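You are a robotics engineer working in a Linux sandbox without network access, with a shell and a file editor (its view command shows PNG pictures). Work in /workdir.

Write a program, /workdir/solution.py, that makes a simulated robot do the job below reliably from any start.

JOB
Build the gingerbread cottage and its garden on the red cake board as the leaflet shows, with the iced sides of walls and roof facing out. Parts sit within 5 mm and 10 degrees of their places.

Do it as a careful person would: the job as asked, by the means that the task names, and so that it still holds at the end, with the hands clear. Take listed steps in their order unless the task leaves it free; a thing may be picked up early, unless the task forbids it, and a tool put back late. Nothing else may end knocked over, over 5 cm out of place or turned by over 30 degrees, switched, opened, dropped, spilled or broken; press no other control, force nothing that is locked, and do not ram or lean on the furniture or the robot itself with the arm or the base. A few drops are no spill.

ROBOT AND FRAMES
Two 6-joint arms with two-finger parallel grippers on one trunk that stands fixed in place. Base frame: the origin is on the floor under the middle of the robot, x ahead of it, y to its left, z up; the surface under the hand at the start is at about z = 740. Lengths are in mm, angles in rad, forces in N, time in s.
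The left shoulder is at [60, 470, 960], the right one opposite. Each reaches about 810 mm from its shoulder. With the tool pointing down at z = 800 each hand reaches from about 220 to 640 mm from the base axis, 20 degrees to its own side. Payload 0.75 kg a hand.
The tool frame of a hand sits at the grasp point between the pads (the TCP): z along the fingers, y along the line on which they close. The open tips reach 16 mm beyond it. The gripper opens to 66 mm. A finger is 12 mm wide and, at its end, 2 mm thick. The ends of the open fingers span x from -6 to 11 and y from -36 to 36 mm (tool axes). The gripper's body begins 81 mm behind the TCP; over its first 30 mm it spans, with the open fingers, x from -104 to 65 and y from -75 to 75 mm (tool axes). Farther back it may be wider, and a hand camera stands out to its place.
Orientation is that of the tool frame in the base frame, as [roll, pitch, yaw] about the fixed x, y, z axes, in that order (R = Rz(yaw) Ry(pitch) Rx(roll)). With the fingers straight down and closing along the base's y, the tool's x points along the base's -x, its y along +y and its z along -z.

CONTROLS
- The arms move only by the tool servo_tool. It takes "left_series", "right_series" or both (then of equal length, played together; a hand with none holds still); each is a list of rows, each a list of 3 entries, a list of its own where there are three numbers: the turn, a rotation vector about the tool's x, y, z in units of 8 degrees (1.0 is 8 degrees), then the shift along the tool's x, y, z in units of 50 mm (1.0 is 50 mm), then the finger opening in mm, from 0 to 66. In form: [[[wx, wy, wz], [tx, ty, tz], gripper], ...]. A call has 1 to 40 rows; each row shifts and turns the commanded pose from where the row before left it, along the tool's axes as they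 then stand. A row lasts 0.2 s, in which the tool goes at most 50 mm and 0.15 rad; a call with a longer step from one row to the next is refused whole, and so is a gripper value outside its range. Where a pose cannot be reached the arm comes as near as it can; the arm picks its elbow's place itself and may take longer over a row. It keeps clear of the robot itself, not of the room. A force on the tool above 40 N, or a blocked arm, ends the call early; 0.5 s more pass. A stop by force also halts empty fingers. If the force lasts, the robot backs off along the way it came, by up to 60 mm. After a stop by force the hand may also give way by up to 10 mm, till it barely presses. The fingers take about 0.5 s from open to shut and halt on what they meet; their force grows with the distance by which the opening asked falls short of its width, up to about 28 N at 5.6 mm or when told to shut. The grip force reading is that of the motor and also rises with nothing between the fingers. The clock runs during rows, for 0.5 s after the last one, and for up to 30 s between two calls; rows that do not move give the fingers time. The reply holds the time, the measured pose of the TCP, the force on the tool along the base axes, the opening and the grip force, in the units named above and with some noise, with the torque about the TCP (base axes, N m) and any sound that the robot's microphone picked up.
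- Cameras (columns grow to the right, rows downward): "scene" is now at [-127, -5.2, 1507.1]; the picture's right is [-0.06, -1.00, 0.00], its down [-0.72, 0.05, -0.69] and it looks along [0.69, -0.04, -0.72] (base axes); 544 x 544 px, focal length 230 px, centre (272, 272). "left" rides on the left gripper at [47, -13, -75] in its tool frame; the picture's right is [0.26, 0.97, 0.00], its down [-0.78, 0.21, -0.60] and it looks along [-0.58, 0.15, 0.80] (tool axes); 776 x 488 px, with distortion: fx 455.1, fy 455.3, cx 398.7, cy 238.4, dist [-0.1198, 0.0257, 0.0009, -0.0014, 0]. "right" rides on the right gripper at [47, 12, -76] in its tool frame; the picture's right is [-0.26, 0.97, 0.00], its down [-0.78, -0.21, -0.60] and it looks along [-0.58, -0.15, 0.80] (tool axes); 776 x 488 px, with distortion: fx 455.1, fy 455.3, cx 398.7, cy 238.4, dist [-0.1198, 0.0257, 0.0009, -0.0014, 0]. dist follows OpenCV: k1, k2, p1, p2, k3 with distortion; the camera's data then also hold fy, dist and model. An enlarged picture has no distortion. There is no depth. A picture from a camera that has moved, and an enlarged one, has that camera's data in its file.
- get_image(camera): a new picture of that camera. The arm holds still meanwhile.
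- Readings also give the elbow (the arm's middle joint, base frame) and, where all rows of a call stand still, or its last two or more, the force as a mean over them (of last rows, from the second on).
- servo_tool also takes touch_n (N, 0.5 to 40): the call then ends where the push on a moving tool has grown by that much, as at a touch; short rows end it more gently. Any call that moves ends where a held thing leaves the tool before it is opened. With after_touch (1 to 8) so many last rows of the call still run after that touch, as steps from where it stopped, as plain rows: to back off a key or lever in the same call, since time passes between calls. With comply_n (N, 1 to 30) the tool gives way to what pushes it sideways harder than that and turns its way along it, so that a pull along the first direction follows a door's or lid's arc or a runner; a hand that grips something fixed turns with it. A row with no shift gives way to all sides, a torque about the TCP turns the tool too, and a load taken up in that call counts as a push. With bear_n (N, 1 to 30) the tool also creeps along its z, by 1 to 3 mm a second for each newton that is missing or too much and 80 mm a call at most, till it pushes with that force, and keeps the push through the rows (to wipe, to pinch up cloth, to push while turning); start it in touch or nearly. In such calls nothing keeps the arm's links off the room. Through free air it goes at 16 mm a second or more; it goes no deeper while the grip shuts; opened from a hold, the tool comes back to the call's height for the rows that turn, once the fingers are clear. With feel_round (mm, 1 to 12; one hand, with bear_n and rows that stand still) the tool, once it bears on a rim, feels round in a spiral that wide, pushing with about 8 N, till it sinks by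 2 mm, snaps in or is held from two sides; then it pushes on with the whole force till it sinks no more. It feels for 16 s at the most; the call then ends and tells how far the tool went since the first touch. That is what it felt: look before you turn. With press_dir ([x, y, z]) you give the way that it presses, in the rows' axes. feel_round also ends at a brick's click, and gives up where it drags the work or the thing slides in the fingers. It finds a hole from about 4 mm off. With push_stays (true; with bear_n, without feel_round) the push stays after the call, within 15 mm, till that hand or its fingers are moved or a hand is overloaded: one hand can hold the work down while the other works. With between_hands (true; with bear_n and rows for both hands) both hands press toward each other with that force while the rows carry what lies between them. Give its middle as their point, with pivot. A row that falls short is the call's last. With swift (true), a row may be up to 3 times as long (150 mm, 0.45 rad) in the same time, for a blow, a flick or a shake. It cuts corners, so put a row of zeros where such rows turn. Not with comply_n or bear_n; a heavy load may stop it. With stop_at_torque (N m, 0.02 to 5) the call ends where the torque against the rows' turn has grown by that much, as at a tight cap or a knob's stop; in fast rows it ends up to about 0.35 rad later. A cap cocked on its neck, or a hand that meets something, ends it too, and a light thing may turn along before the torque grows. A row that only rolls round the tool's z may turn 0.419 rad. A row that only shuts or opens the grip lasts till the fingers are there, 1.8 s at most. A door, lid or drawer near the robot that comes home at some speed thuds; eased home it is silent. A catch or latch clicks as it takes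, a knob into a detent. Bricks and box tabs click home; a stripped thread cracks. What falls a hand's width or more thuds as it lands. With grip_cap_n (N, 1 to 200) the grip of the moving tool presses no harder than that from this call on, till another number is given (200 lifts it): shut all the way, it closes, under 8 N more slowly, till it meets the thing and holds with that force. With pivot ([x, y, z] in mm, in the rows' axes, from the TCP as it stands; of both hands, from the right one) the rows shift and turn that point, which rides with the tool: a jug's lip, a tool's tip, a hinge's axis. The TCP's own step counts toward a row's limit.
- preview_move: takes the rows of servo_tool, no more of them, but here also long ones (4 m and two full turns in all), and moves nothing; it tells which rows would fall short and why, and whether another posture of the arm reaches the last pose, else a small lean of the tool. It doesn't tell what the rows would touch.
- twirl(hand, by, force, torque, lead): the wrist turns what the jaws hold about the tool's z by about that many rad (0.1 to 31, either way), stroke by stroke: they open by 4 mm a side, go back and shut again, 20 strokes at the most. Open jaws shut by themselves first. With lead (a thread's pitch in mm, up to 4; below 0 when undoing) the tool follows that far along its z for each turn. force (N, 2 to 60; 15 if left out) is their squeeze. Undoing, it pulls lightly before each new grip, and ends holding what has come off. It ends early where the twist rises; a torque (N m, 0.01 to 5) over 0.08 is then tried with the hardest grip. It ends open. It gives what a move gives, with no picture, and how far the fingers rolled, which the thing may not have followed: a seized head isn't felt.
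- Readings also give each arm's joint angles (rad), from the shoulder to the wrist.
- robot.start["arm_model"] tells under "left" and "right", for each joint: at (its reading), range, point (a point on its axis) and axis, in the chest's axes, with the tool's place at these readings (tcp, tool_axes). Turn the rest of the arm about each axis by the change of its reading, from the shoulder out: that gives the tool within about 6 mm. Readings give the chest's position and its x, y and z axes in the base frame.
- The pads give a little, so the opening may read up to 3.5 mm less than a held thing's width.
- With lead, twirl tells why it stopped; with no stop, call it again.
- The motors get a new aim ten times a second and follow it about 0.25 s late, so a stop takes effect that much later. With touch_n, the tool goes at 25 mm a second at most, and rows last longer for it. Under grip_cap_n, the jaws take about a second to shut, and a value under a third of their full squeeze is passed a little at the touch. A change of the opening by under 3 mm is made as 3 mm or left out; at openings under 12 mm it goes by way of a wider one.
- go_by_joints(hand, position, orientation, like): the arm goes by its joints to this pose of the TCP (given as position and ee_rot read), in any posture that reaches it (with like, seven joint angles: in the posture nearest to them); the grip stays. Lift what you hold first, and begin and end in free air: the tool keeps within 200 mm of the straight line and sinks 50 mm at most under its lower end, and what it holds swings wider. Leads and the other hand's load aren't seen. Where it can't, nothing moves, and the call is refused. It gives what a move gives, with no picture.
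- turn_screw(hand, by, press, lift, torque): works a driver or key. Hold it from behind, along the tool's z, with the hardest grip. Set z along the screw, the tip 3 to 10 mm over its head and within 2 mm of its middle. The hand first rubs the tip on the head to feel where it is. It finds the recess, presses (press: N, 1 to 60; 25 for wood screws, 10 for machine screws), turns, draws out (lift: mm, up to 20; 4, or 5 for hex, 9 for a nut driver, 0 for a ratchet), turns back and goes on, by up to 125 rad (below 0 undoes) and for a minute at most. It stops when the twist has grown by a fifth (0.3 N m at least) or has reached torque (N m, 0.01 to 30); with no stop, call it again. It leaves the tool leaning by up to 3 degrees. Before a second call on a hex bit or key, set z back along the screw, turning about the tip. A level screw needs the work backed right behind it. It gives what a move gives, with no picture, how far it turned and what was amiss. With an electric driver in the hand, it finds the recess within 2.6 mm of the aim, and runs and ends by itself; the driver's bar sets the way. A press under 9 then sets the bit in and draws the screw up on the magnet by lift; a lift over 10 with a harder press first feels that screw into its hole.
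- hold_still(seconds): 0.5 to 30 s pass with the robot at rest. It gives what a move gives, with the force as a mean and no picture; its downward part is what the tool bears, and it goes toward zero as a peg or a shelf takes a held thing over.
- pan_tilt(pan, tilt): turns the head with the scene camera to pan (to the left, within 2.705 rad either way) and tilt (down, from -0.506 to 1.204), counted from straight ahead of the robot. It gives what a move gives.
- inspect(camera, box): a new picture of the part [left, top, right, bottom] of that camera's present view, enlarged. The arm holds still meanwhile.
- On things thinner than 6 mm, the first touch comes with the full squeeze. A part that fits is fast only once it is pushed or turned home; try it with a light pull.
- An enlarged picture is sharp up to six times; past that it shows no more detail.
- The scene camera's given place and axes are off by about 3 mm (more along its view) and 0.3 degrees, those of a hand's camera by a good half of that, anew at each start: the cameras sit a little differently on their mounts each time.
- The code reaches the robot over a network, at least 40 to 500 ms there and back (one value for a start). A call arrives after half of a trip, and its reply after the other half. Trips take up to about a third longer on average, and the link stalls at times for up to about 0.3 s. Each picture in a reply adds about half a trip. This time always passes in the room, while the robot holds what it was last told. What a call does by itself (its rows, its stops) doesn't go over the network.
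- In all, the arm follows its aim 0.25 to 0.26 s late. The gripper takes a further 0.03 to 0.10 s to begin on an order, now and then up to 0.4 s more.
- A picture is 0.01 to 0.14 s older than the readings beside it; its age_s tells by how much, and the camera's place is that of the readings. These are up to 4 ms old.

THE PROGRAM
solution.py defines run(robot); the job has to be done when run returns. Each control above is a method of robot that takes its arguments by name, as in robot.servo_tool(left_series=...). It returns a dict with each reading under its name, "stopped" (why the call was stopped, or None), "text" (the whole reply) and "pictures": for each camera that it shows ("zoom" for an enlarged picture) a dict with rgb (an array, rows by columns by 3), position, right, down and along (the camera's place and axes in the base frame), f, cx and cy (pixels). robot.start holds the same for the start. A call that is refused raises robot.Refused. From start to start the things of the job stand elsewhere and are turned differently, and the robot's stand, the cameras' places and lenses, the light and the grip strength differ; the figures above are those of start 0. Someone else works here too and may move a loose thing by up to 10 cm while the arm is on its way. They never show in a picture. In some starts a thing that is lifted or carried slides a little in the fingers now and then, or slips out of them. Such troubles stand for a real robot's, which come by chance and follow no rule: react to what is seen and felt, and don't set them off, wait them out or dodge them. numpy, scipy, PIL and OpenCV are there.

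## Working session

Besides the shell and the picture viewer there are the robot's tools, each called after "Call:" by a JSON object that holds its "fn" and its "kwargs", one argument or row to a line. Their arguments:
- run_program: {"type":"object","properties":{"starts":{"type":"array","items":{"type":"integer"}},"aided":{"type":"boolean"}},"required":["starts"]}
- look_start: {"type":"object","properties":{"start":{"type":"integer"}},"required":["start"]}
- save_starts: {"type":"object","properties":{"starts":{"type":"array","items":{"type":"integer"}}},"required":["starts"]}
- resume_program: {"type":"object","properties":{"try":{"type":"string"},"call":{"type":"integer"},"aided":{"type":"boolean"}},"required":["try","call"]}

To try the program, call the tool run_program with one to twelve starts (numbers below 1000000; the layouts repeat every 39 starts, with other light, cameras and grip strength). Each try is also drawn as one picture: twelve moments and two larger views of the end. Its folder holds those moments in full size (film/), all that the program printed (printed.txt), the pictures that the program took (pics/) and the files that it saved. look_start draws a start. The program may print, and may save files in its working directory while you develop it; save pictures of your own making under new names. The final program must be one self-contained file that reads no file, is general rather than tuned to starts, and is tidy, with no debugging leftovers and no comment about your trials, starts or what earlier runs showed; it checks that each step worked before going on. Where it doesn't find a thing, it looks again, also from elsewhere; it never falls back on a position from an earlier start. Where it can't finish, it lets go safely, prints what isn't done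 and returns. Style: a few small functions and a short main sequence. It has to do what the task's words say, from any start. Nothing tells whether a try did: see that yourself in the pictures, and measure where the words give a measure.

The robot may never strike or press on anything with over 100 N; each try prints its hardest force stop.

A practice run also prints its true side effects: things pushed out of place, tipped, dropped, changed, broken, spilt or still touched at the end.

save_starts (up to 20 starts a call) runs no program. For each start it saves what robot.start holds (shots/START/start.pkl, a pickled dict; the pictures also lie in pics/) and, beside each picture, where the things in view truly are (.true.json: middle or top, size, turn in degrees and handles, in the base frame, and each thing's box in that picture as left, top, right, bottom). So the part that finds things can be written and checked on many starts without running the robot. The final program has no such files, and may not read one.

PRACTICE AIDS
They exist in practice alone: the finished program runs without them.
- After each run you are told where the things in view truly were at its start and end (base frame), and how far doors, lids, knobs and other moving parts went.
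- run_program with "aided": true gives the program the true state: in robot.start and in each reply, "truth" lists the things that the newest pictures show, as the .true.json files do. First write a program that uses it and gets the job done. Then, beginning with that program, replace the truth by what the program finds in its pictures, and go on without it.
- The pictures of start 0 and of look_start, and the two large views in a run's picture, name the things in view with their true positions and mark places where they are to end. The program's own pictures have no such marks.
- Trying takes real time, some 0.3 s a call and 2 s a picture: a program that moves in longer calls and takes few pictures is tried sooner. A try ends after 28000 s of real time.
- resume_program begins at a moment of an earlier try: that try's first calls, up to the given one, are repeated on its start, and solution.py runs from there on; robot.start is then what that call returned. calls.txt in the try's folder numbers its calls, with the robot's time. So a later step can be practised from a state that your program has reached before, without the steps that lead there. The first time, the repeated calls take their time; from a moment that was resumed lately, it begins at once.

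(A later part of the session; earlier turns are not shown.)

```bash
cd /workdir && cmp solution.py tmp/final026.py && echo same && wc -l solution.py && grep -n "open(\|pickle\|truth\|import " solution.py
```

```text
same
2026 solution.py
7:import itertools
8:from collections import namedtuple
9:from contextlib import contextmanager, suppress
10:from functools import cache, cached_property, partial
12:import cv2
13:import numpy as np
14:from numpy.linalg import inv, norm
15:from scipy.spatial import cKDTree
16:from scipy.spatial.transform import Rotation
```

Call:
{"fn": "run_program", "kwargs": {
  "starts": [259467,262552,553025,768112,695612,72901,163816,610289,53722,642858,219717,549430],
  "aided": false
}}

```text
start 259467: the program ran to its end; ended at 2677 s after 1663 calls; force stops 0; side effects: none; picture: runs/026_start259467/film.png
truly, at the start (base frame, mm): gingerbread side wall middle [440.0, 185.0, 785.0], turned -87.0 degrees; gingerbread side wall middle [494.0, 188.0, 785.0], turned -87.0 degrees; gingerbread door gable middle [656.0, 197.0, 807.0], turned -87.0 degrees; gingerbread window gable middle [710.0, 201.0, 807.0], turned -87.0 degrees; gingerbread roof panel middle [548.0, 191.0, 798.0], turned -87.0 degrees; gingerbread roof panel middle [602.0, 194.0, 798.0], turned -87.0 degrees; gingerbread chimney middle [534.0, 301.0, 771.0], turned -87.0 degrees; tree cookie middle [645.0, -300.0, 788.0], turned -90.0 degrees; tree cookie middle [645.0, -375.0, 788.0], turned -90.0 degrees; tree cookie middle [645.0, -450.0, 788.0], turned -90.0 degrees; lollipop middle [432.0, -262.0, 756.0], turned 172.0 degrees; lollipop middle [720.0, -409.0, 759.0], turned -3.0 degrees; gingerbread fence middle [515.0, -325.0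, 770.0], turned -90.0 degrees; gingerbread fence middle [515.0, -425.0, 770.0], turned -90.0 degrees; gumdrop middle [614.0, -336.0, 762.0], turned 156.0 degrees; gumdrop middle [573.0, -359.0, 762.0], turned -88.0 degrees
truly, at the end (base frame, mm): gingerbread side wall middle [593.0, -18.0, 785.0], turned -177.0 degrees; gingerbread side wall middle [598.0, -108.0, 785.0], turned 3.0 degrees; gingerbread door gable middle [550.0, -66.0, 807.0], turned -87.0 degrees; gingerbread window gable middle [639.0, -61.0, 807.0], turned 93.0 degrees; sugar door middle [527.0, -85.0, 773.0], turned 3.0 degrees; gingerbread roof panel middle [593.0, -26.0, 834.0], turned -176.0 degrees; gingerbread roof panel middle [596.0, -102.0, 834.0], turned 4.0 degrees; gingerbread chimney middle [594.0, -64.0, 875.0], turned -86.0 degrees; tree cookie middle [641.0, -168.0, 788.0], turned -87.0 degrees; tree cookie middle [560.0, 43.0, 788.0], turned -87.0 degrees; tree cookie middle [630.0, 48.0, 788.0], turned -88.0 degrees; lollipop middle [499.0, 28.0, 783.0], turned 106.0 degrees; lollipop middle [511.0, -162.0, 783.0], turned -145.0 degrees; gingerbread fence middle [453.0, -167.0, 770.0], turned 93.0 degrees; gingerbread fence middle [443.0, 26.0, 770.0], turned -87.0 degrees; gumdrop middle [490.0, -98.0, 762.0], turned 98.0 degrees
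Setback: the tree does not lie as it was thought to.
All parts are in their places.

start 262552: the program ran to its end; ended at 2487 s after 1686 calls; force stops 0; side effects: none; picture: runs/026_start262552/film.png
truly, at the start (base frame, mm): gingerbread side wall middle [343.0, 181.0, 785.0], turned -91.0 degrees; gingerbread side wall middle [397.0, 179.0, 785.0], turned -91.0 degrees; gingerbread door gable middle [558.0, 175.0, 807.0], turned -91.0 degrees; gingerbread window gable middle [612.0, 174.0, 807.0], turned -91.0 degrees; sugar door middle [370.0, 290.0, 773.0], turned -1.0 degrees; gingerbread roof panel middle [450.0, 178.0, 798.0], turned -91.0 degrees; gingerbread roof panel middle [504.0, 177.0, 798.0], turned -91.0 degrees; gingerbread chimney middle [445.0, 288.0, 771.0], turned -91.0 degrees; tree cookie middle [545.0, -300.0, 788.0], turned -90.0 degrees; tree cookie middle [545.0, -375.0, 788.0], turned -90.0 degrees; tree cookie middle [545.0, -450.0, 788.0], turned -90.0 degrees; lollipop middle [379.0, -327.0, 759.0], turned -23.0 degrees; lollipop middle [604.0, -455.0, 759.0], turned -90.0 degrees; gingerbread fence middle [415.0, -325.0, 770.0], turned -90.0 degrees; gingerbread fence middle [415.0, -425.0, 770.0], turned -90.0 degrees; gumdrop middle [421.0, -266.0, 762.0], turned -173.0 degrees
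truly, at the end (base frame, mm): gingerbread side wall middle [488.0, -28.0, 785.0], turned -180.0 degrees; gingerbread side wall middle [488.0, -119.0, 785.0], turned 0.0 degrees; gingerbread door gable middle [443.0, -73.0, 807.0], turned -90.0 degrees; gingerbread window gable middle [533.0, -72.0, 807.0], turned 90.0 degrees; sugar door middle [418.0, -92.0, 773.0], turned 0.0 degrees; gingerbread roof panel middle [489.0, -35.0, 834.0], turned -180.0 degrees; gingerbread roof panel middle [489.0, -111.0, 834.0], turned 0.0 degrees; gingerbread chimney middle [490.0, -73.0, 875.0], turned -90.0 degrees; tree cookie middle [527.0, -181.0, 788.0], turned -90.0 degrees; tree cookie middle [459.0, 34.0, 788.0], turned -89.0 degrees; tree cookie middle [528.0, 35.0, 788.0], turned -90.0 degrees; lollipop middle [396.0, 22.0, 783.0], turned 104.0 degrees; lollipop middle [395.0, -168.0, 783.0], turned 92.0 degrees; gingerbread fence middle [339.0, -169.0, 770.0], turned 90.0 degrees; gingerbread fence middle [340.0, 25.0, 770.0], turned 90.0 degrees; gumdrop middle [380.0, -104.0, 762.0], turned -141.0 degrees
All parts are in their places.

start 553025: the program ran to its end; ended at 2998 s after 1577 calls; force stops 0; side effects: none; picture: runs/026_start553025/film.png
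truly, at the start (base frame, mm): gingerbread side wall middle [440.0, 233.0, 785.0], turned -88.0 degrees; gingerbread side wall middle [494.0, 236.0, 785.0], turned -88.0 degrees; gingerbread door gable middle [656.0, 242.0, 807.0], turned -88.0 degrees; gingerbread window gable middle [709.0, 244.0, 807.0], turned -88.0 degrees; gingerbread roof panel middle [548.0, 238.0, 798.0], turned -88.0 degrees; gingerbread roof panel middle [602.0, 240.0, 798.0], turned -88.0 degrees; gingerbread chimney middle [535.0, 347.0, 771.0], turned -88.0 degrees; tree cookie middle [643.0, -259.0, 788.0], turned -91.0 degrees; tree cookie middle [643.0, -334.0, 788.0], turned -91.0 degrees; tree cookie middle [642.0, -409.0, 788.0], turned -91.0 degrees; lollipop middle [701.0, -354.0, 759.0], turned 115.0 degrees; gingerbread fence middle [513.0, -283.0, 770.0], turned -91.0 degrees; gingerbread fence middle [512.0, -383.0, 770.0], turned -91.0 degrees; gumdrop middle [609.0, -258.0, 762.0], turned 105.0 degrees
truly, at the end (base frame, mm): gingerbread side wall middle [609.0, 21.0, 785.0], turned -179.0 degrees; gingerbread side wall middle [610.0, -69.0, 785.0], turned 1.0 degrees; gingerbread door gable middle [564.0, -25.0, 807.0], turned -89.0 degrees; gingerbread window gable middle [654.0, -24.0, 807.0], turned 91.0 degrees; sugar door middle [542.0, -44.0, 773.0], turned -179.0 degrees; gingerbread roof panel middle [609.0, 13.0, 834.0], turned -180.0 degrees; gingerbread roof panel middle [609.0, -63.0, 834.0], turned 0.0 degrees; gingerbread chimney middle [608.0, -25.0, 875.0], turned 90.0 degrees; tree cookie middle [651.0, -132.0, 788.0], turned -89.0 degrees; tree cookie middle [578.0, 84.0, 788.0], turned -89.0 degrees; tree cookie middle [648.0, 85.0, 788.0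], turned -89.0 degrees; lollipop middle [519.0, -120.0, 783.0], turned -110.0 degrees; gingerbread fence middle [463.0, -122.0, 770.0], turned -89.0 degrees; gingerbread fence middle [461.0, 71.0, 770.0], turned -88.0 degrees; gumdrop middle [503.0, -55.0, 762.0], turned 120.0 degrees; gumdrop middle [502.0, 5.0, 762.0], turned -146.0 degrees
Setback: too far for the right arm.
All parts are in their places.

start 768112: the program ran to its end; ended at 2034 s after 1399 calls; force stops 0; side effects: none; picture: runs/026_start768112/film.png
truly, at the start (base frame, mm): gingerbread side wall middle [390.0, 230.0, 785.0], turned -90.0 degrees; gingerbread side wall middle [444.0, 230.0, 785.0], turned -90.0 degrees; gingerbread door gable middle [606.0, 230.0, 807.0], turned -90.0 degrees; gingerbread window gable middle [660.0, 230.0, 807.0], turned -90.0 degrees; sugar door middle [415.0, 340.0, 773.0], turned 0.0 degrees; gingerbread roof panel middle [498.0, 230.0, 798.0], turned -90.0 degrees; gingerbread roof panel middle [552.0, 230.0, 798.0], turned -90.0 degrees; gingerbread chimney middle [490.0, 340.0, 771.0], turned -90.0 degrees; tree cookie middle [595.0, -250.0, 788.0], turned -90.0 degrees; tree cookie middle [595.0, -325.0, 788.0], turned -90.0 degrees; tree cookie middle [595.0, -400.0, 788.0], turned -90.0 degrees; lollipop middle [550.0, -206.0, 771.0], turned 99.0 degrees; lollipop middle [539.0, -315.0, 759.0], turned 6.0 degrees; gingerbread fence middle [465.0, -275.0, 770.0], turned -90.0 degrees; gingerbread fence middle [465.0, -375.0, 770.0], turned -90.0 degrees; gumdrop middle [421.0, -244.0, 762.0], turned -136.0 degrees
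truly, at the end (base frame, mm): gingerbread side wall middle [544.0, 33.0, 785.0], turned -178.0 degrees; gingerbread side wall middle [545.0, -58.0, 785.0], turned 1.0 degrees; gingerbread door gable middle [500.0, -13.0, 807.0], turned -89.0 degrees; gingerbread window gable middle [591.0, -12.0, 807.0], turned 91.0 degrees; sugar door middle [477.0, -33.0, 773.0], turned -179.0 degrees; gingerbread roof panel middle [545.0, 25.0, 834.0], turned -179.0 degrees; gingerbread roof panel middle [545.0, -50.0, 835.0], turned 1.0 degrees; gingerbread chimney middle [544.0, -13.0, 875.0], turned 91.0 degrees; tree cookie middle [587.0, -120.0, 788.0], turned -89.0 degrees; tree cookie middle [512.0, 95.0, 788.0], turned -89.0 degrees; tree cookie middle [582.0, 96.0, 788.0], turned -89.0 degrees; lollipop middle [457.0, -110.0, 783.0], turned 60.0 degrees; lollipop middle [451.0, 81.0, 783.0], turned 145.0 degrees; gingerbread fence middle [399.0, -113.0, 770.0], turned -89.0 degrees; gingerbread fence middle [395.0, 81.0, 770.0], turned 92.0 degrees; gumdrop middle [438.0, 15.0, 762.0], turned 62.0 degrees
All parts are in their places.

start 695612: the program ran to its end; ended at 2075 s after 1451 calls; force stops 0; side effects: none; picture: runs/026_start695612/film.png
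truly, at the start (base frame, mm): gingerbread side wall middle [395.0, 280.0, 785.0], turned -82.0 degrees; gingerbread side wall middle [448.0, 287.0, 785.0], turned -82.0 degrees; gingerbread door gable middle [609.0, 308.0, 807.0], turned -82.0 degrees; gingerbread window gable middle [663.0, 316.0, 807.0], turned -82.0 degrees; sugar door middle [405.0, 392.0, 773.0], turned 8.0 degrees; gingerbread roof panel middle [502.0, 294.0, 798.0], turned -82.0 degrees; gingerbread roof panel middle [555.0, 301.0, 798.0], turned -82.0 degrees; gingerbread chimney middle [479.0, 402.0, 771.0], turned -82.0 degrees; tree cookie middle [595.0, -193.0, 788.0], turned -88.0 degrees; tree cookie middle [597.0, -268.0, 788.0], turned -88.0 degrees; tree cookie middle [599.0, -343.0, 788.0], turned -88.0 degrees; lollipop middle [565.0, -232.0, 759.0], turned -179.0 degrees; lollipop middle [413.0, -303.0, 760.0], turned 70.0 degrees; gingerbread fence middle [466.0, -221.0, 770.0], turned -88.0 degrees; gingerbread fence middle [469.0, -321.0, 770.0], turned -88.0 degrees; gumdrop middle [400.0, -198.0, 762.0], turned -88.0 degrees
truly, at the end (base frame, mm): gingerbread side wall middle [553.0, 40.0, 785.0], turned 179.0 degrees; gingerbread side wall middle [550.0, -51.0, 785.0], turned -2.0 degrees; gingerbread door gable middle [506.0, -4.0, 807.0], turned -92.0 degrees; gingerbread window gable middle [596.0, -6.0, 807.0], turned 88.0 degrees; sugar door middle [483.0, -23.0, 773.0], turned 178.0 degrees; gingerbread roof panel middle [553.0, 33.0, 834.0], turned 178.0 degrees; gingerbread roof panel middle [549.0, -43.0, 834.0], turned -2.0 degrees; gingerbread chimney middle [550.0, -6.0, 875.0], turned 88.0 degrees; tree cookie middle [588.0, -115.0, 788.0], turned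 -92.0 degrees; tree cookie middle [524.0, 104.0, 788.0], turned -92.0 degrees; tree cookie middle [594.0, 102.0, 788.0], turned -92.0 degrees; lollipop middle [458.0, -97.0, 783.0], turned 115.0 degrees; lollipop middle [463.0, 92.0, 783.0], turned 129.0 degrees; gingerbread fence middle [401.0, -98.0, 770.0], turned 88.0 degrees; gingerbread fence middle [406.0, 96.0, 770.0], turned -92.0 degrees; gumdrop middle [445.0, 27.0, 762.0], turned -30.0 degrees
Setback: the right arm fell short.
Setback: the right arm fell short.
All parts are in their places.

start 72901: the program ran to its end; ended at 2603 s after 1658 calls; force stops 0; side effects: none; picture: runs/026_start72901/film.png
truly, at the start (base frame, mm): gingerbread side wall middle [442.0, 338.0, 785.0], turned -93.0 degrees; gingerbread side wall middle [496.0, 335.0, 785.0], turned -93.0 degrees; gingerbread door gable middle [658.0, 326.0, 807.0], turned -93.0 degrees; gingerbread window gable middle [712.0, 323.0, 807.0], turned -93.0 degrees; sugar door middle [473.0, 446.0, 773.0], turned -3.0 degrees; gingerbread roof panel middle [550.0, 332.0, 798.0], turned -93.0 degrees; gingerbread roof panel middle [604.0, 329.0, 798.0], turned -93.0 degrees; gingerbread chimney middle [548.0, 442.0, 771.0], turned -93.0 degrees; tree cookie middle [638.0, -164.0, 788.0], turned -95.0 degrees; tree cookie middle [632.0, -239.0, 788.0], turned -95.0 degrees; tree cookie middle [626.0, -314.0, 788.0], turned -95.0 degrees; lollipop middle [572.0, -115.0, 754.0], turned -53.0 degrees; lollipop middle [597.0, -270.0, 759.0], turned -82.0 degrees; gingerbread fence middle [507.0, -179.0, 770.0], turned -95.0 degrees; gingerbread fence middle [499.0, -278.0, 770.0], turned -95.0 degrees; iced cake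 board middle [585.0, 65.0, 754.0], turned -90.0 degrees
truly, at the end (base frame, mm): gingerbread side wall middle [599.0, 90.0, 785.0], turned 179.0 degrees; gingerbread side wall middle [597.0, 0.0, 785.0], turned -1.0 degrees; gingerbread door gable middle [554.0, 45.0, 807.0], turned -91.0 degrees; gingerbread window gable middle [643.0, 44.0, 807.0], turned 89.0 degrees; sugar door middle [530.0, 27.0, 773.0], turned 179.0 degrees; gingerbread roof panel middle [600.0, 82.0, 834.0], turned 179.0 degrees; gingerbread roof panel middle [599.0, 6.0, 834.0], turned -1.0 degrees; gingerbread chimney middle [598.0, 44.0, 875.0], turned 89.0 degrees; tree cookie middle [637.0, -64.0, 788.0], turned -91.0 degrees; tree cookie middle [570.0, 154.0, 788.0], turned -91.0 degrees; tree cookie middle [640.0, 153.0, 788.0], turned -91.0 degrees; lollipop middle [505.0, -49.0, 783.0], turned 44.0 degrees; lollipop middle [508.0, 141.0, 783.0], turned 126.0 degrees; gingerbread fence middle [449.0, -49.0, 770.0], turned 89.0 degrees; gingerbread fence middle [452.0, 144.0, 770.0], turned 89.0 degrees; gumdrop middle [492.0, 77.0, 762.0], turned -149.0 degrees
All parts are in their places.

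start 163816: the program ran to its end; ended at 2065 s after 1324 calls; force stops 0; side effects: none; picture: runs/026_start163816/film.png
truly, at the start (base frame, mm): gingerbread side wall middle [293.0, 125.0, 785.0], turned -89.0 degrees; gingerbread side wall middle [347.0, 126.0, 785.0], turned -89.0 degrees; gingerbread door gable middle [509.0, 130.0, 807.0], turned -89.0 degrees; gingerbread window gable middle [563.0, 132.0, 807.0], turned -89.0 degrees; sugar door middle [316.0, 236.0, 773.0], turned 1.0 degrees; gingerbread roof panel middle [401.0, 128.0, 798.0], turned -89.0 degrees; gingerbread roof panel middle [455.0, 129.0, 798.0], turned -89.0 degrees; gingerbread chimney middle [391.0, 237.0, 771.0], turned -89.0 degrees; tree cookie middle [495.0, -350.0, 788.0], turned -90.0 degrees; tree cookie middle [495.0, -425.0, 788.0], turned -90.0 degrees; tree cookie middle [495.0, -500.0, 788.0], turned -90.0 degrees; lollipop middle [419.0, -360.0, 759.0], turned -56.0 degrees; lollipop middle [395.0, -536.0, 759.0], turned 90.0 degrees; gingerbread fence middle [365.0, -375.0, 770.0], turned -90.0 degrees; gingerbread fence middle [365.0, -475.0, 770.0], turned -90.0 degrees; gumdrop middle [467.0, -384.0, 762.0], turned -151.0 degrees
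truly, at the end (base frame, mm): gingerbread side wall middle [480.0, -89.0, 785.0], turned -180.0 degrees; gingerbread side wall middle [480.0, -179.0, 785.0], turned 0.0 degrees; gingerbread door gable middle [434.0, -134.0, 807.0], turned -90.0 degrees; gingerbread window gable middle [524.0, -133.0, 807.0], turned 90.0 degrees; sugar door middle [411.0, -154.0, 773.0], turned 0.0 degrees; gingerbread roof panel middle [480.0, -96.0, 834.0], turned -179.0 degrees; gingerbread roof panel middle [479.0, -172.0, 835.0], turned 1.0 degrees; gingerbread chimney middle [479.0, -134.0, 875.0], turned -89.0 degrees; tree cookie middle [520.0, -242.0, 788.0], turned -90.0 degrees; tree cookie middle [450.0, -27.0, 788.0], turned -89.0 degrees; tree cookie middle [521.0, -27.0, 788.0], turned -91.0 degrees; lollipop middle [388.0, -40.0, 783.0], turned 110.0 degrees; lollipop middle [388.0, -230.0, 783.0], turned -151.0 degrees; gingerbread fence middle [332.0, -232.0, 770.0], turned 89.0 degrees; gingerbread fence middle [333.0, -38.0, 770.0], turned -90.0 degrees; gumdrop middle [374.0, -165.0, 762.0], turned 13.0 degrees
Setback: the lollipop does not lie as it was thought to.
All parts are in their places.

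start 610289: the program ran to its end; ended at 2035 s after 1272 calls; force stops 0; side effects: none; picture: runs/026_start610289/film.png
truly, at the start (base frame, mm): gingerbread side wall middle [293.0, 184.0, 785.0], turned -93.0 degrees; gingerbread side wall middle [347.0, 182.0, 785.0], turned -93.0 degrees; gingerbread door gable middle [508.0, 174.0, 807.0], turned -93.0 degrees; gingerbread window gable middle [562.0, 171.0, 807.0], turned -93.0 degrees; sugar door middle [323.0, 293.0, 773.0], turned -3.0 degrees; gingerbread roof panel middle [401.0, 179.0, 798.0], turned -93.0 degrees; gingerbread roof panel middle [455.0, 176.0, 798.0], turned -93.0 degrees; gingerbread chimney middle [398.0, 289.0, 771.0], turned -93.0 degrees; tree cookie middle [495.0, -300.0, 788.0], turned -90.0 degrees; tree cookie middle [495.0, -375.0, 788.0], turned -90.0 degrees; tree cookie middle [495.0, -450.0, 788.0], turned -90.0 degrees; lollipop middle [363.0, -261.0, 757.0], turned 60.0 degrees; lollipop middle [537.0, -360.0, 759.0], turned 4.0 degrees; gingerbread fence middle [365.0, -325.0, 770.0], turned -90.0 degrees; gingerbread fence middle [365.0, -425.0, 770.0], turned -90.0 degrees; gumdrop middle [393.0, -339.0, 762.0], turned 148.0 degrees
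truly, at the end (base frame, mm): gingerbread side wall middle [481.0, -40.0, 785.0], turned 179.0 degrees; gingerbread side wall middle [480.0, -129.0, 785.0], turned 0.0 degrees; gingerbread door gable middle [435.0, -83.0, 807.0], turned -90.0 degrees; gingerbread window gable middle [525.0, -85.0, 807.0], turned 90.0 degrees; sugar door middle [411.0, -104.0, 773.0], turned 2.0 degrees; gingerbread roof panel middle [481.0, -46.0, 834.0], turned 179.0 degrees; gingerbread roof panel middle [480.0, -122.0, 834.0], turned -1.0 degrees; gingerbread chimney middle [481.0, -84.0, 875.0], turned -91.0 degrees; tree cookie middle [521.0, -193.0, 788.0], turned -91.0 degrees; tree cookie middle [447.0, 23.0, 788.0], turned 90.0 degrees; tree cookie middle [520.0, 23.0, 788.0], turned -91.0 degrees; lollipop middle [388.0, 9.0, 783.0], turned 73.0 degrees; lollipop middle [388.0, -180.0, 783.0], turned 81.0 degrees; gingerbread fence middle [333.0, -182.0, 770.0], turned 90.0 degrees; gingerbread fence middle [333.0, 12.0, 770.0], turned 90.0 degrees; gumdrop middle [373.0, -115.0, 762.0], turned -28.0 degrees
All parts are in their places.

start 53722: the program ran to its end; ended at 1869 s after 1416 calls; force stops 0; side effects: none; picture: runs/026_start53722/film.png
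truly, at the start (base frame, mm): gingerbread side wall middle [352.0, 223.0, 785.0], turned -84.0 degrees; gingerbread side wall middle [406.0, 228.0, 785.0], turned -84.0 degrees; gingerbread door gable middle [567.0, 244.0, 807.0], turned -84.0 degrees; gingerbread window gable middle [620.0, 250.0, 807.0], turned -84.0 degrees; sugar door middle [366.0, 335.0, 773.0], turned 6.0 degrees; gingerbread roof panel middle [459.0, 233.0, 798.0], turned -84.0 degrees; gingerbread roof panel middle [513.0, 239.0, 798.0], turned -84.0 degrees; gingerbread chimney middle [440.0, 342.0, 771.0], turned -84.0 degrees; tree cookie middle [527.0, -248.0, 788.0], turned -90.0 degrees; tree cookie middle [527.0, -323.0, 788.0], turned -90.0 degrees; tree cookie middle [528.0, -398.0, 788.0], turned -90.0 degrees; lollipop middle [326.0, -257.0, 759.0], turned 67.0 degrees; lollipop middle [323.0, -417.0, 759.0], turned 65.0 degrees; gingerbread fence middle [397.0, -274.0, 770.0], turned -90.0 degrees; gingerbread fence middle [397.0, -374.0, 770.0], turned -90.0 degrees; gumdrop middle [423.0, -248.0, 762.0], turned 177.0 degrees
truly, at the end (base frame, mm): gingerbread side wall middle [491.0, 18.0, 785.0], turned 179.0 degrees; gingerbread side wall middle [489.0, -71.0, 785.0], turned -1.0 degrees; gingerbread door gable middle [444.0, -25.0, 807.0], turned -91.0 degrees; gingerbread window gable middle [536.0, -27.0, 807.0], turned 89.0 degrees; sugar door middle [420.0, -44.0, 773.0], turned -1.0 degrees; gingerbread roof panel middle [489.0, 12.0, 834.0], turned 179.0 degrees; gingerbread roof panel middle [491.0, -64.0, 834.0], turned -1.0 degrees; gingerbread chimney middle [490.0, -26.0, 874.0], turned -91.0 degrees; tree cookie middle [527.0, -135.0, 788.0], turned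 -91.0 degrees; tree cookie middle [461.0, 82.0, 788.0], turned -91.0 degrees; tree cookie middle [531.0, 81.0, 788.0], turned -91.0 degrees; lollipop middle [396.0, -120.0, 783.0], turned 92.0 degrees; gingerbread fence middle [339.0, -121.0, 770.0], turned -91.0 degrees; gingerbread fence middle [344.0, 73.0, 770.0], turned 89.0 degrees; gumdrop middle [383.0, -54.0, 762.0], turned -9.0 degrees; gumdrop middle [384.0, 5.0, 762.0], turned 107.0 degrees
Setback: stopped in row 10 (left hand): the held thing left the tool; the commanded pose is now the measured one.
All parts are in their places.

start 642858: the program ran to its end; ended at 2073 s after 1361 calls; force stops 0; side effects: none; picture: runs/026_start642858/film.png
truly, at the start (base frame, mm): gingerbread side wall middle [294.0, 338.0, 785.0], turned -94.0 degrees; gingerbread side wall middle [348.0, 334.0, 785.0], turned -94.0 degrees; gingerbread door gable middle [509.0, 324.0, 807.0], turned -94.0 degrees; gingerbread window gable middle [563.0, 320.0, 807.0], turned -94.0 degrees; sugar door middle [326.0, 446.0, 773.0], turned -4.0 degrees; gingerbread roof panel middle [402.0, 331.0, 798.0], turned -94.0 degrees; gingerbread roof panel middle [456.0, 327.0, 798.0], turned -94.0 degrees; gingerbread chimney middle [379.0, 446.0, 771.0], turned 176.0 degrees; tree cookie middle [495.0, -150.0, 788.0], turned -90.0 degrees; tree cookie middle [495.0, -225.0, 788.0], turned -90.0 degrees; tree cookie middle [495.0, -300.0, 788.0], turned -90.0 degrees; lollipop middle [452.0, -164.0, 759.0], turned 31.0 degrees; lollipop middle [528.0, -215.0, 759.0], turned 155.0 degrees; gingerbread fence middle [365.0, -175.0, 770.0], turned -90.0 degrees; gingerbread fence middle [365.0, -275.0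, 770.0], turned -90.0 degrees; gumdrop middle [277.0, -227.0, 762.0], turned 145.0 degrees
truly, at the end (base frame, mm): gingerbread side wall middle [480.0, 111.0, 785.0], turned -180.0 degrees; gingerbread side wall middle [480.0, 21.0, 785.0], turned 0.0 degrees; gingerbread door gable middle [435.0, 65.0, 807.0], turned -90.0 degrees; gingerbread window gable middle [524.0, 66.0, 807.0], turned 90.0 degrees; sugar door middle [411.0, 46.0, 773.0], turned -180.0 degrees; gingerbread roof panel middle [480.0, 103.0, 834.0], turned -179.0 degrees; gingerbread roof panel middle [481.0, 28.0, 834.0], turned 1.0 degrees; gingerbread chimney middle [479.0, 65.0, 875.0], turned -89.0 degrees; tree cookie middle [519.0, -43.0, 788.0], turned -90.0 degrees; tree cookie middle [451.0, 173.0, 788.0], turned -90.0 degrees; tree cookie middle [520.0, 173.0, 788.0], turned -91.0 degrees; lollipop middle [388.0, 160.0, 783.0], turned 150.0 degrees; lollipop middle [388.0, -30.0, 783.0], turned -116.0 degrees; gingerbread fence middle [332.0, -32.0, 770.0], turned -90.0 degrees; gingerbread fence middle [333.0, 163.0, 770.0], turned 90.0 degrees; gumdrop middle [373.0, 36.0, 762.0], turned -72.0 degrees
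Setback: the yellow gumdrop is not where it was thought to be.
All parts are in their places.

start 219717: the program ran to its end; ended at 2093 s after 1550 calls; force stops 0; side effects: none; picture: runs/026_start219717/film.png
truly, at the start (base frame, mm): gingerbread side wall middle [390.0, 180.0, 785.0], turned -90.0 degrees; gingerbread side wall middle [444.0, 180.0, 785.0], turned -90.0 degrees; gingerbread door gable middle [606.0, 180.0, 807.0], turned -90.0 degrees; gingerbread window gable middle [660.0, 180.0, 807.0], turned -90.0 degrees; sugar door middle [415.0, 290.0, 773.0], turned 0.0 degrees; gingerbread roof panel middle [498.0, 180.0, 798.0], turned -90.0 degrees; gingerbread roof panel middle [552.0, 180.0, 798.0], turned -90.0 degrees; gingerbread chimney middle [490.0, 290.0, 771.0], turned -90.0 degrees; tree cookie middle [595.0, -300.0, 788.0], turned -90.0 degrees; tree cookie middle [595.0, -375.0, 788.0], turned -90.0 degrees; tree cookie middle [595.0, -450.0, 788.0], turned -90.0 degrees; lollipop middle [503.0, -257.0, 771.0], turned -116.0 degrees; lollipop middle [569.0, -394.0, 759.0], turned -95.0 degrees; gingerbread fence middle [465.0, -325.0, 770.0], turned -90.0 degrees; gingerbread fence middle [465.0, -425.0, 770.0], turned -90.0 degrees; gumdrop middle [433.0, -268.0, 762.0], turned -27.0 degrees
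truly, at the end (base frame, mm): gingerbread side wall middle [550.0, -23.0, 785.0], turned -178.0 degrees; gingerbread side wall middle [552.0, -112.0, 785.0], turned 1.0 degrees; gingerbread door gable middle [506.0, -70.0, 807.0], turned -88.0 degrees; gingerbread window gable middle [597.0, -66.0, 807.0], turned 91.0 degrees; sugar door middle [483.0, -88.0, 773.0], turned 2.0 degrees; gingerbread roof panel middle [549.0, -30.0, 834.0], turned -178.0 degrees; gingerbread roof panel middle [551.0, -106.0, 835.0], turned 2.0 degrees; gingerbread chimney middle [550.0, -69.0, 875.0], turned -88.0 degrees; tree cookie middle [594.0, -175.0, 788.0], turned -89.0 degrees; tree cookie middle [518.0, 40.0, 788.0], turned -89.0 degrees; tree cookie middle [588.0, 42.0, 788.0], turned -89.0 degrees; lollipop middle [461.0, -163.0, 783.0], turned 84.0 degrees; gingerbread fence middle [406.0, -168.0, 770.0], turned 90.0 degrees; gingerbread fence middle [401.0, 26.0, 770.0], turned 92.0 degrees; gumdrop middle [444.0, -39.0, 762.0], turned -151.0 degrees; gumdrop middle [446.0, -100.0, 762.0], turned 8.0 degrees
All parts are in their places.

start 549430: the program ran to its end; ended at 2014 s after 1351 calls; force stops 0; side effects: none; picture: runs/026_start549430/film.png
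truly, at the start (base frame, mm): gingerbread side wall middle [297.0, 190.0, 785.0], turned -88.0 degrees; gingerbread side wall middle [351.0, 192.0, 785.0], turned -88.0 degrees; gingerbread door gable middle [513.0, 198.0, 807.0], turned -88.0 degrees; gingerbread window gable middle [567.0, 200.0, 807.0], turned -88.0 degrees; sugar door middle [318.0, 301.0, 773.0], turned 2.0 degrees; gingerbread roof panel middle [405.0, 194.0, 798.0], turned -88.0 degrees; gingerbread roof panel middle [459.0, 196.0, 798.0], turned -88.0 degrees; gingerbread chimney middle [393.0, 303.0, 771.0], turned -88.0 degrees; tree cookie middle [493.0, -303.0, 788.0], turned -83.0 degrees; tree cookie middle [501.0, -378.0, 788.0], turned -83.0 degrees; tree cookie middle [510.0, -452.0, 788.0], turned -83.0 degrees; lollipop middle [333.0, -294.0, 758.0], turned 154.0 degrees; lollipop middle [435.0, -438.0, 759.0], turned -45.0 degrees; gingerbread fence middle [366.0, -343.0, 770.0], turned -83.0 degrees; gingerbread fence middle [378.0, -442.0, 770.0], turned -83.0 degrees; gumdrop middle [439.0, -290.0, 762.0], turned -88.0 degrees
truly, at the end (base frame, mm): gingerbread side wall middle [481.0, -40.0, 785.0], turned -180.0 degrees; gingerbread side wall middle [481.0, -129.0, 785.0], turned 0.0 degrees; gingerbread door gable middle [437.0, -84.0, 807.0], turned -90.0 degrees; gingerbread window gable middle [527.0, -84.0, 807.0], turned 90.0 degrees; sugar door middle [412.0, -103.0, 773.0], turned 0.0 degrees; gingerbread roof panel middle [482.0, -46.0, 834.0], turned -180.0 degrees; gingerbread roof panel middle [482.0, -122.0, 834.0], turned 0.0 degrees; gingerbread chimney middle [481.0, -84.0, 875.0], turned -90.0 degrees; tree cookie middle [520.0, -193.0, 788.0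], turned -91.0 degrees; tree cookie middle [450.0, 23.0, 788.0], turned 90.0 degrees; tree cookie middle [520.0, 23.0, 788.0], turned -91.0 degrees; lollipop middle [389.0, 10.0, 783.0], turned -158.0 degrees; lollipop middle [390.0, -180.0, 783.0], turned -146.0 degrees; gingerbread fence middle [333.0, -181.0, 770.0], turned 90.0 degrees; gingerbread fence middle [333.0, 12.0, 770.0], turned -90.0 degrees; gumdrop middle [373.0, -55.0, 762.0], turned 144.0 degrees
Setback: the lollipop has caught on its way in.
All parts are in their places.
```

```bash
cd /workdir && ls runs/026_start259467 runs/026_start259467/film && cat dev/endpics.py && sed -n 1,60p dev/ends.py
```

```text
runs/026_start259467:
calls.txt
film
film.png
pics
printed.txt
solution.py

runs/026_start259467/film:
00_0s.png
01_72s.png
02_149s.png
03_240s.png
04_386s.png
05_604s.png
06_971s.png
07_1219s.png
08_1506s.png
09_1853s.png
10_2289s.png
11_2677s.png
# endpics.py RUNPREFIX [half]: the board in the last head picture that shows it, for each start
import sys;sys.path.insert(0,'/workdir/dev')
from rec import *
ims=[];labs=[];half=float(sys.argv[2]) if len(sys.argv)>2 else 70
for d in sorted(glob.glob(f'/workdir/runs/{sys.argv[1]}_*')):
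    R=Run(d.split('/')[-1]+'/') if False else None
    import os
    fs=sorted(glob.glob(d+'/pics/*_zoom.png'),key=lambda f:int(f.split('/')[-1].split('_')[0]))
    fs=[f for f in fs[-6:] if cv2.imread(f).shape[1]==544][-1:]
    for f in fs:
        im=cv2.imread(f);ims.append(im[92:452,92:452]);labs.append(d.split('_')[-1])
montage(ims,4,'/workdir/tmp/a.png',labs)
# ends.py RUNPREFIX: last known true tilt/height of the things on the board
import sys,glob,pickle,numpy as np
def recs(d):
    f=open(d+'/dev.pkl','rb')
    while True:
        try: yield pickle.load(f)
        except EOFError: return
for d in sorted(glob.glob('/workdir/runs/'+sys.argv[1]+'*')):
    T=[r['truth'] for r in recs(d) if r.get('truth')][-25:];seen=[]
    for tr in T[::-1]:
        for t in tr:
            if all(np.linalg.norm(np.array(t['centre'])-s['centre'])>10 for s in seen): seen.append(t)
    print(d.split('_')[-1],' '.join(f"{t['name'].split()[-1][:4] if 'tree' not in t['name'] else 'tree'}:{t['tilt']}/{t['centre'][2]:.0f}" for t in sorted(seen,key=lambda t:t['name']) if any(k in t['name'] for k in('gum','lolli','fence','tree','sugar','chim'))))
```

View /workdir/runs/026_start259467/film.png

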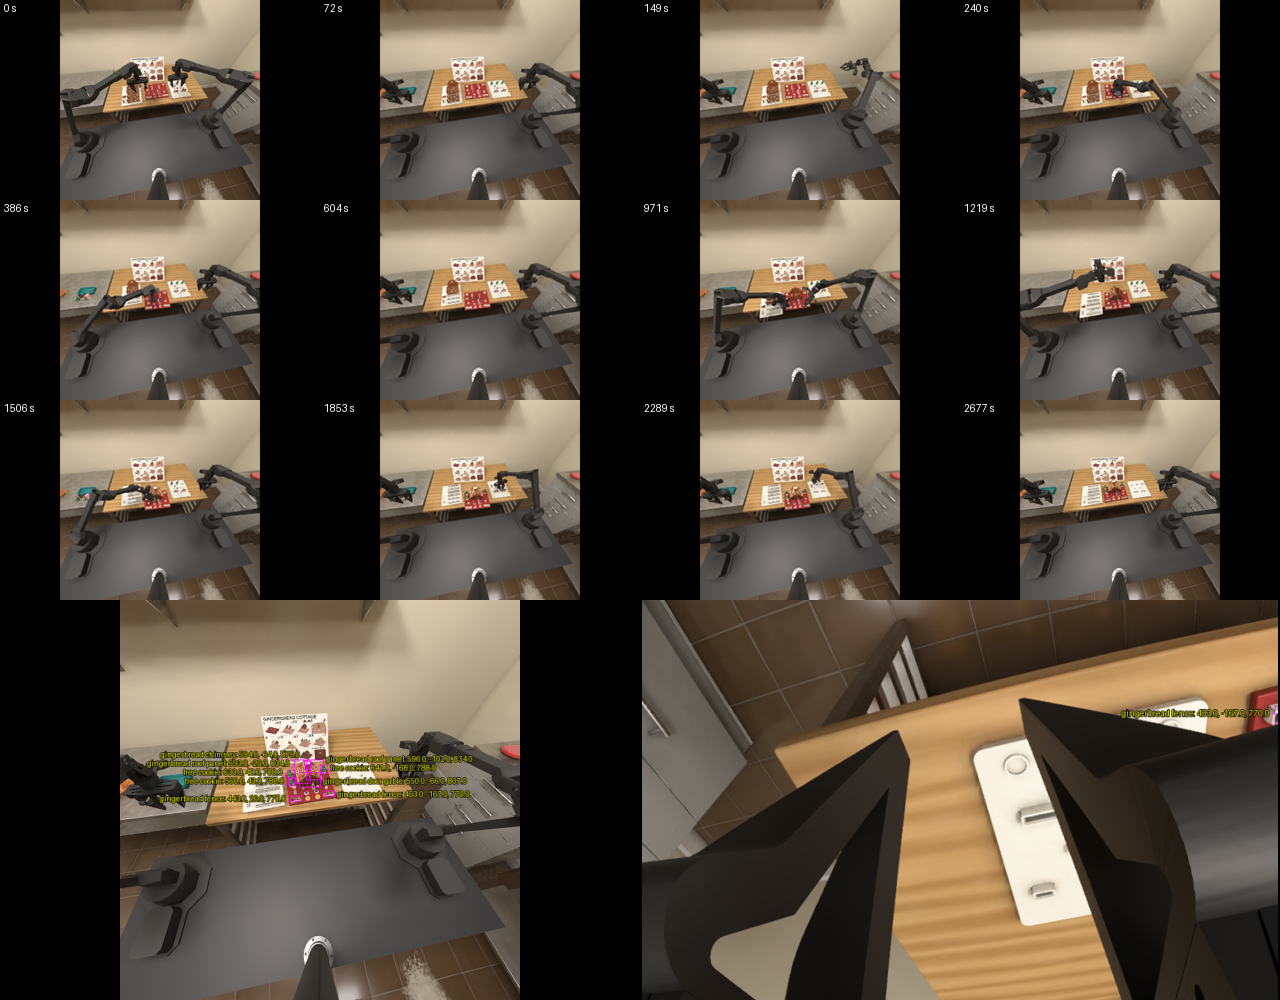

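```bash
cd /workdir && python dev/endpics.py 026 && python - <<'E'
import cv2
im=cv2.imread('/workdir/tmp/a.png');print(im.shape)
E
cat > tmp/end026.txt <<'E'
259467|wall 593 -18 785 -177;wall 598 -108 785 3;dg 550 -66 807 -87;wg 639 -61 807 93;door 527 -85 773 3;roof 593 -26 834 -176;roof 596 -102 834 4;chim 594 -64 875 -86;tree 641 -168 788 -87;tree 560 43 788 -87;tree 630 48 788 -88;lol 499 28 783 0;lol 511 -162 783 0;fence 453 -167 770 93;fence 443 26 770 -87;gum 490 -98 762 0
262552|wall 488 -28 785 -180;wall 488 -119 785 0;dg 443 -73 807 -90;wg 533 -72 807 90;door 418 -92 773 0;roof 489 -35 834 -180;roof 489 -111 834 0;chim 490 -73 875 -90;tree 527 -181 788 -90;tree 459 34 788 -89;tree 528 35 788 -90;lol 396 22 783 0;lol 395 -168 783 0;fence 339 -169 770 90;fence 340 25 770 90;gum 380 -104 762 0
553025|wall 609 21 785 -179;wall 610 -69 785 1;dg 564 -25 807 -89;wg 654 -24 807 91;door 542 -44 773 -179;roof 609 13 834 -180;roof 609 -63 834 0;chim 608 -25 875 90;tree 651 -132 788 -89;tree 578 84 788 -89;tree 648 85 788 -89;lol 519 -120 783 0;fence 463 -122 770 -89;fence 461 71 770 -88;gum 503 -55 762 0;gum 502 5 762 0
768112|wall 544 33 785 -178;wall 545 -58 785 1;dg 500 -13 807 -89;wg 591 -12 807 91;door 477 -33 773 -179;roof 545 25 834 -179;roof 545 -50 835 1;chim 544 -13 875 91;tree 587 -120 788 -89;tree 512 95 788 -89;tree 582 96 788 -89;lol 457 -110 783 0;lol 451 81 783 0;fence 399 -113 770 -89;fence 395 81 770 92;gum 438 15 762 0
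695612|wall 553 40 785 179;wall 550 -51 785 -2;dg 506 -4 807 -92;wg 596 -6 807 88;door 483 -23 773 178;roof 553 33 834 178;roof 549 -43 834 -2;chim 550 -6 875 88;tree 588 -115 788 -92;tree 524 104 788 -92;tree 594 102 788 -92;lol 458 -97 783 0;lol 463 92 783 0;fence 401 -98 770 88;fence 406 96 770 -92;gum 445 27 762 0
72901|wall 599 90 785 179;wall 597 0 785 -1;dg 554 45 807 -91;wg 643 44 807 89;door 530 27 773 179;roof 600 82 834 179;roof 599 6 834 -1;chim 598 44 875 89;tree 637 -64 788 -91;tree 570 154 788 -91;tree 640 153 788 -91;lol 505 -49 783 0;lol 508 141 783 0;fence 449 -49 770 89;fence 452 144 770 89;gum 492 77 762 0
163816|wall 480 -89 785 -180;wall 480 -179 785 0;dg 434 -134 807 -90;wg 524 -133 807 90;door 411 -154 773 0;roof 480 -96 834 -179;roof 479 -172 835 1;chim 479 -134 875 -89;tree 520 -242 788 -90;tree 450 -27 788 -89;tree 521 -27 788 -91;lol 388 -40 783 0;lol 388 -230 783 0;fence 332 -232 770 89;fence 333 -38 770 -90;gum 374 -165 762 0
610289|wall 481 -40 785 179;wall 480 -129 785 0;dg 435 -83 807 -90;wg 525 -85 807 90;door 411 -104 773 2;roof 481 -46 834 179;roof 480 -122 834 -1;chim 481 -84 875 -91;tree 521 -193 788 -91;tree 447 23 788 90;tree 520 23 788 -91;lol 388 9 783 0;lol 388 -180 783 0;fence 333 -182 770 90;fence 333 12 770 90;gum 373 -115 762 0
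53722|wall 491 18 785 179;wall 489 -71 785 -1;dg 444 -25 807 -91;wg 536 -27 807 89;door 420 -44 773 -1;roof 489 12 834 179;roof 491 -64 834 -1;chim 490 -26 874 -91;tree 527 -135 788 -91;tree 461 82 788 -91;tree 531 81 788 -91;lol 396 -120 783 0;fence 339 -121 770 -91;fence 344 73 770 89;gum 383 -54 762 0;gum 384 5 762 0
642858|wall 480 111 785 -180;wall 480 21 785 0;dg 435 65 807 -90;wg 524 66 807 90;door 411 46 773 -180;roof 480 103 834 -179;roof 481 28 834 1;chim 479 65 875 -89;tree 519 -43 788 -90;tree 451 173 788 -90;tree 520 173 788 -91;lol 388 160 783 0;lol 388 -30 783 0;fence 332 -32 770 -90;fence 333 163 770 90;gum 373 36 762 0
219717|wall 550 -23 785 -178;wall 552 -112 785 1;dg 506 -70 807 -88;wg 597 -66 807 91;door 483 -88 773 2;roof 549 -30 834 -178;roof 551 -106 835 2;chim 550 -69 875 -88;tree 594 -175 788 -89;tree 518 40 788 -89;tree 588 42 788 -89;lol 461 -163 783 0;fence 406 -168 770 90;fence 401 26 770 92;gum 444 -39 762 0;gum 446 -100 762 0
549430|wall 481 -40 785 -180;wall 481 -129 785 0;dg 437 -84 807 -90;wg 527 -84 807 90;door 412 -103 773 0;roof 482 -46 834 -180;roof 482 -122 834 0;chim 481 -84 875 -90;tree 520 -193 788 -91;tree 450 23 788 90;tree 520 23 788 -91;lol 389 10 783 0;lol 390 -180 783 0;fence 333 -181 770 90;fence 333 12 770 -90;gum 373 -55 762 0
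E
cat > dev/meas.py <<'E'
import sys,numpy as np
G={'wall':[(46,45,785,180,360),(46,-45,785,0,360)],'dg':[(1,0,807,-90,360)],'wg':[(91,0,807,90,360)],'door':[(-23,-19,773,0,180)],
'roof':[(46,38,834,180,360),(46,-38,834,0,360)],'chim':[(46,0,875,90,180)],'tree':[(86,108,788,90,180),(86,-108,788,90,180),(16,108,788,90,180)],
'lol':[(-46,95,783,0,0),(-46,-95,783,0,0)],'fence':[(-103,97,770,90,180),(-103,-97,770,90,180)],'gum':[(x,y,762,0,0) for x in(-62,-104) for y in(30,-30)]}
for line in open(sys.argv[1]):
    s,r=line.strip().split('|');T=[(t.split()[0],np.array(t.split()[1:],float)) for t in r.split(';')]
    w=[v for n,v in T if n=='wall'];B=(w[0][:2]+w[1][:2])/2-[46,0];a=0.
    for it in range(4):
        R=np.array([[np.cos(a),-np.sin(a)],[np.sin(a),np.cos(a)]]);P=[];Q=[];M=[]
        for n,v in T:
            g=min(G[n],key=lambda g:np.linalg.norm(R@g[:2]+B-v[:2]));P.append(g[:2]);Q.append(v[:2]);M.append(g)
        P=np.array(P,float);Q=np.array(Q);p=P-P.mean(0);q=Q-Q.mean(0)
        a=np.arctan2((p[:,0]*q[:,1]-p[:,1]*q[:,0]).sum(),(p*q).sum());R=np.array([[np.cos(a),-np.sin(a)],[np.sin(a),np.cos(a)]]);B=Q.mean(0)-R@P.mean(0)
    e=[(np.linalg.norm(np.r_[R@g[:2]+B-v[:2],g[2]-v[2]]),n) for (n,v),g in zip(T,M)]
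    t=[(abs((v[3]-np.degrees(a)-g[3]+g[4]/2)%g[4]-g[4]/2),n) for (n,v),g in zip(T,M) if g[4]]
    print(s,'B',B.round(),'yaw %.1f'%np.degrees(a),'worst %.1f mm %s'%max(e),'%.1f deg %s'%max(t),len(T))
E
python dev/meas.py tmp/end026.txt
```

```text
(1080, 1440, 3)
259467 B [550. -65.] yaw 3.0 worst 2.5 mm lol 1.0 deg chim 16
262552 B [442. -73.] yaw -0.2 worst 1.8 mm chim 1.2 deg tree 16
553025 B [564. -25.] yaw 0.6 worst 1.9 mm chim 1.4 deg fence 16
768112 B [499. -14.] yaw 1.3 worst 1.7 mm lol 0.7 deg fence 16
695612 B [506.  -4.] yaw -1.6 worst 1.7 mm chim 0.6 deg wall 16
72901 B [553.  46.] yaw -0.9 worst 1.2 mm roof 0.1 deg wg 16
163816 B [ 434. -134.] yaw 0.1 worst 2.1 mm fence 1.1 deg tree 16
610289 B [434. -85.] yaw 0.2 worst 3.0 mm tree 1.8 deg door 16
53722 B [444. -26.] yaw -1.0 worst 1.7 mm roof 0.0 deg wg 16
642858 B [434.  65.] yaw -0.1 worst 1.7 mm fence 1.1 deg roof 16
219717 B [505. -69.] yaw 1.4 worst 2.0 mm gum 1.4 deg fence 16
549430 B [435. -85.] yaw 0.1 worst 1.7 mm tree 1.1 deg tree 16
```

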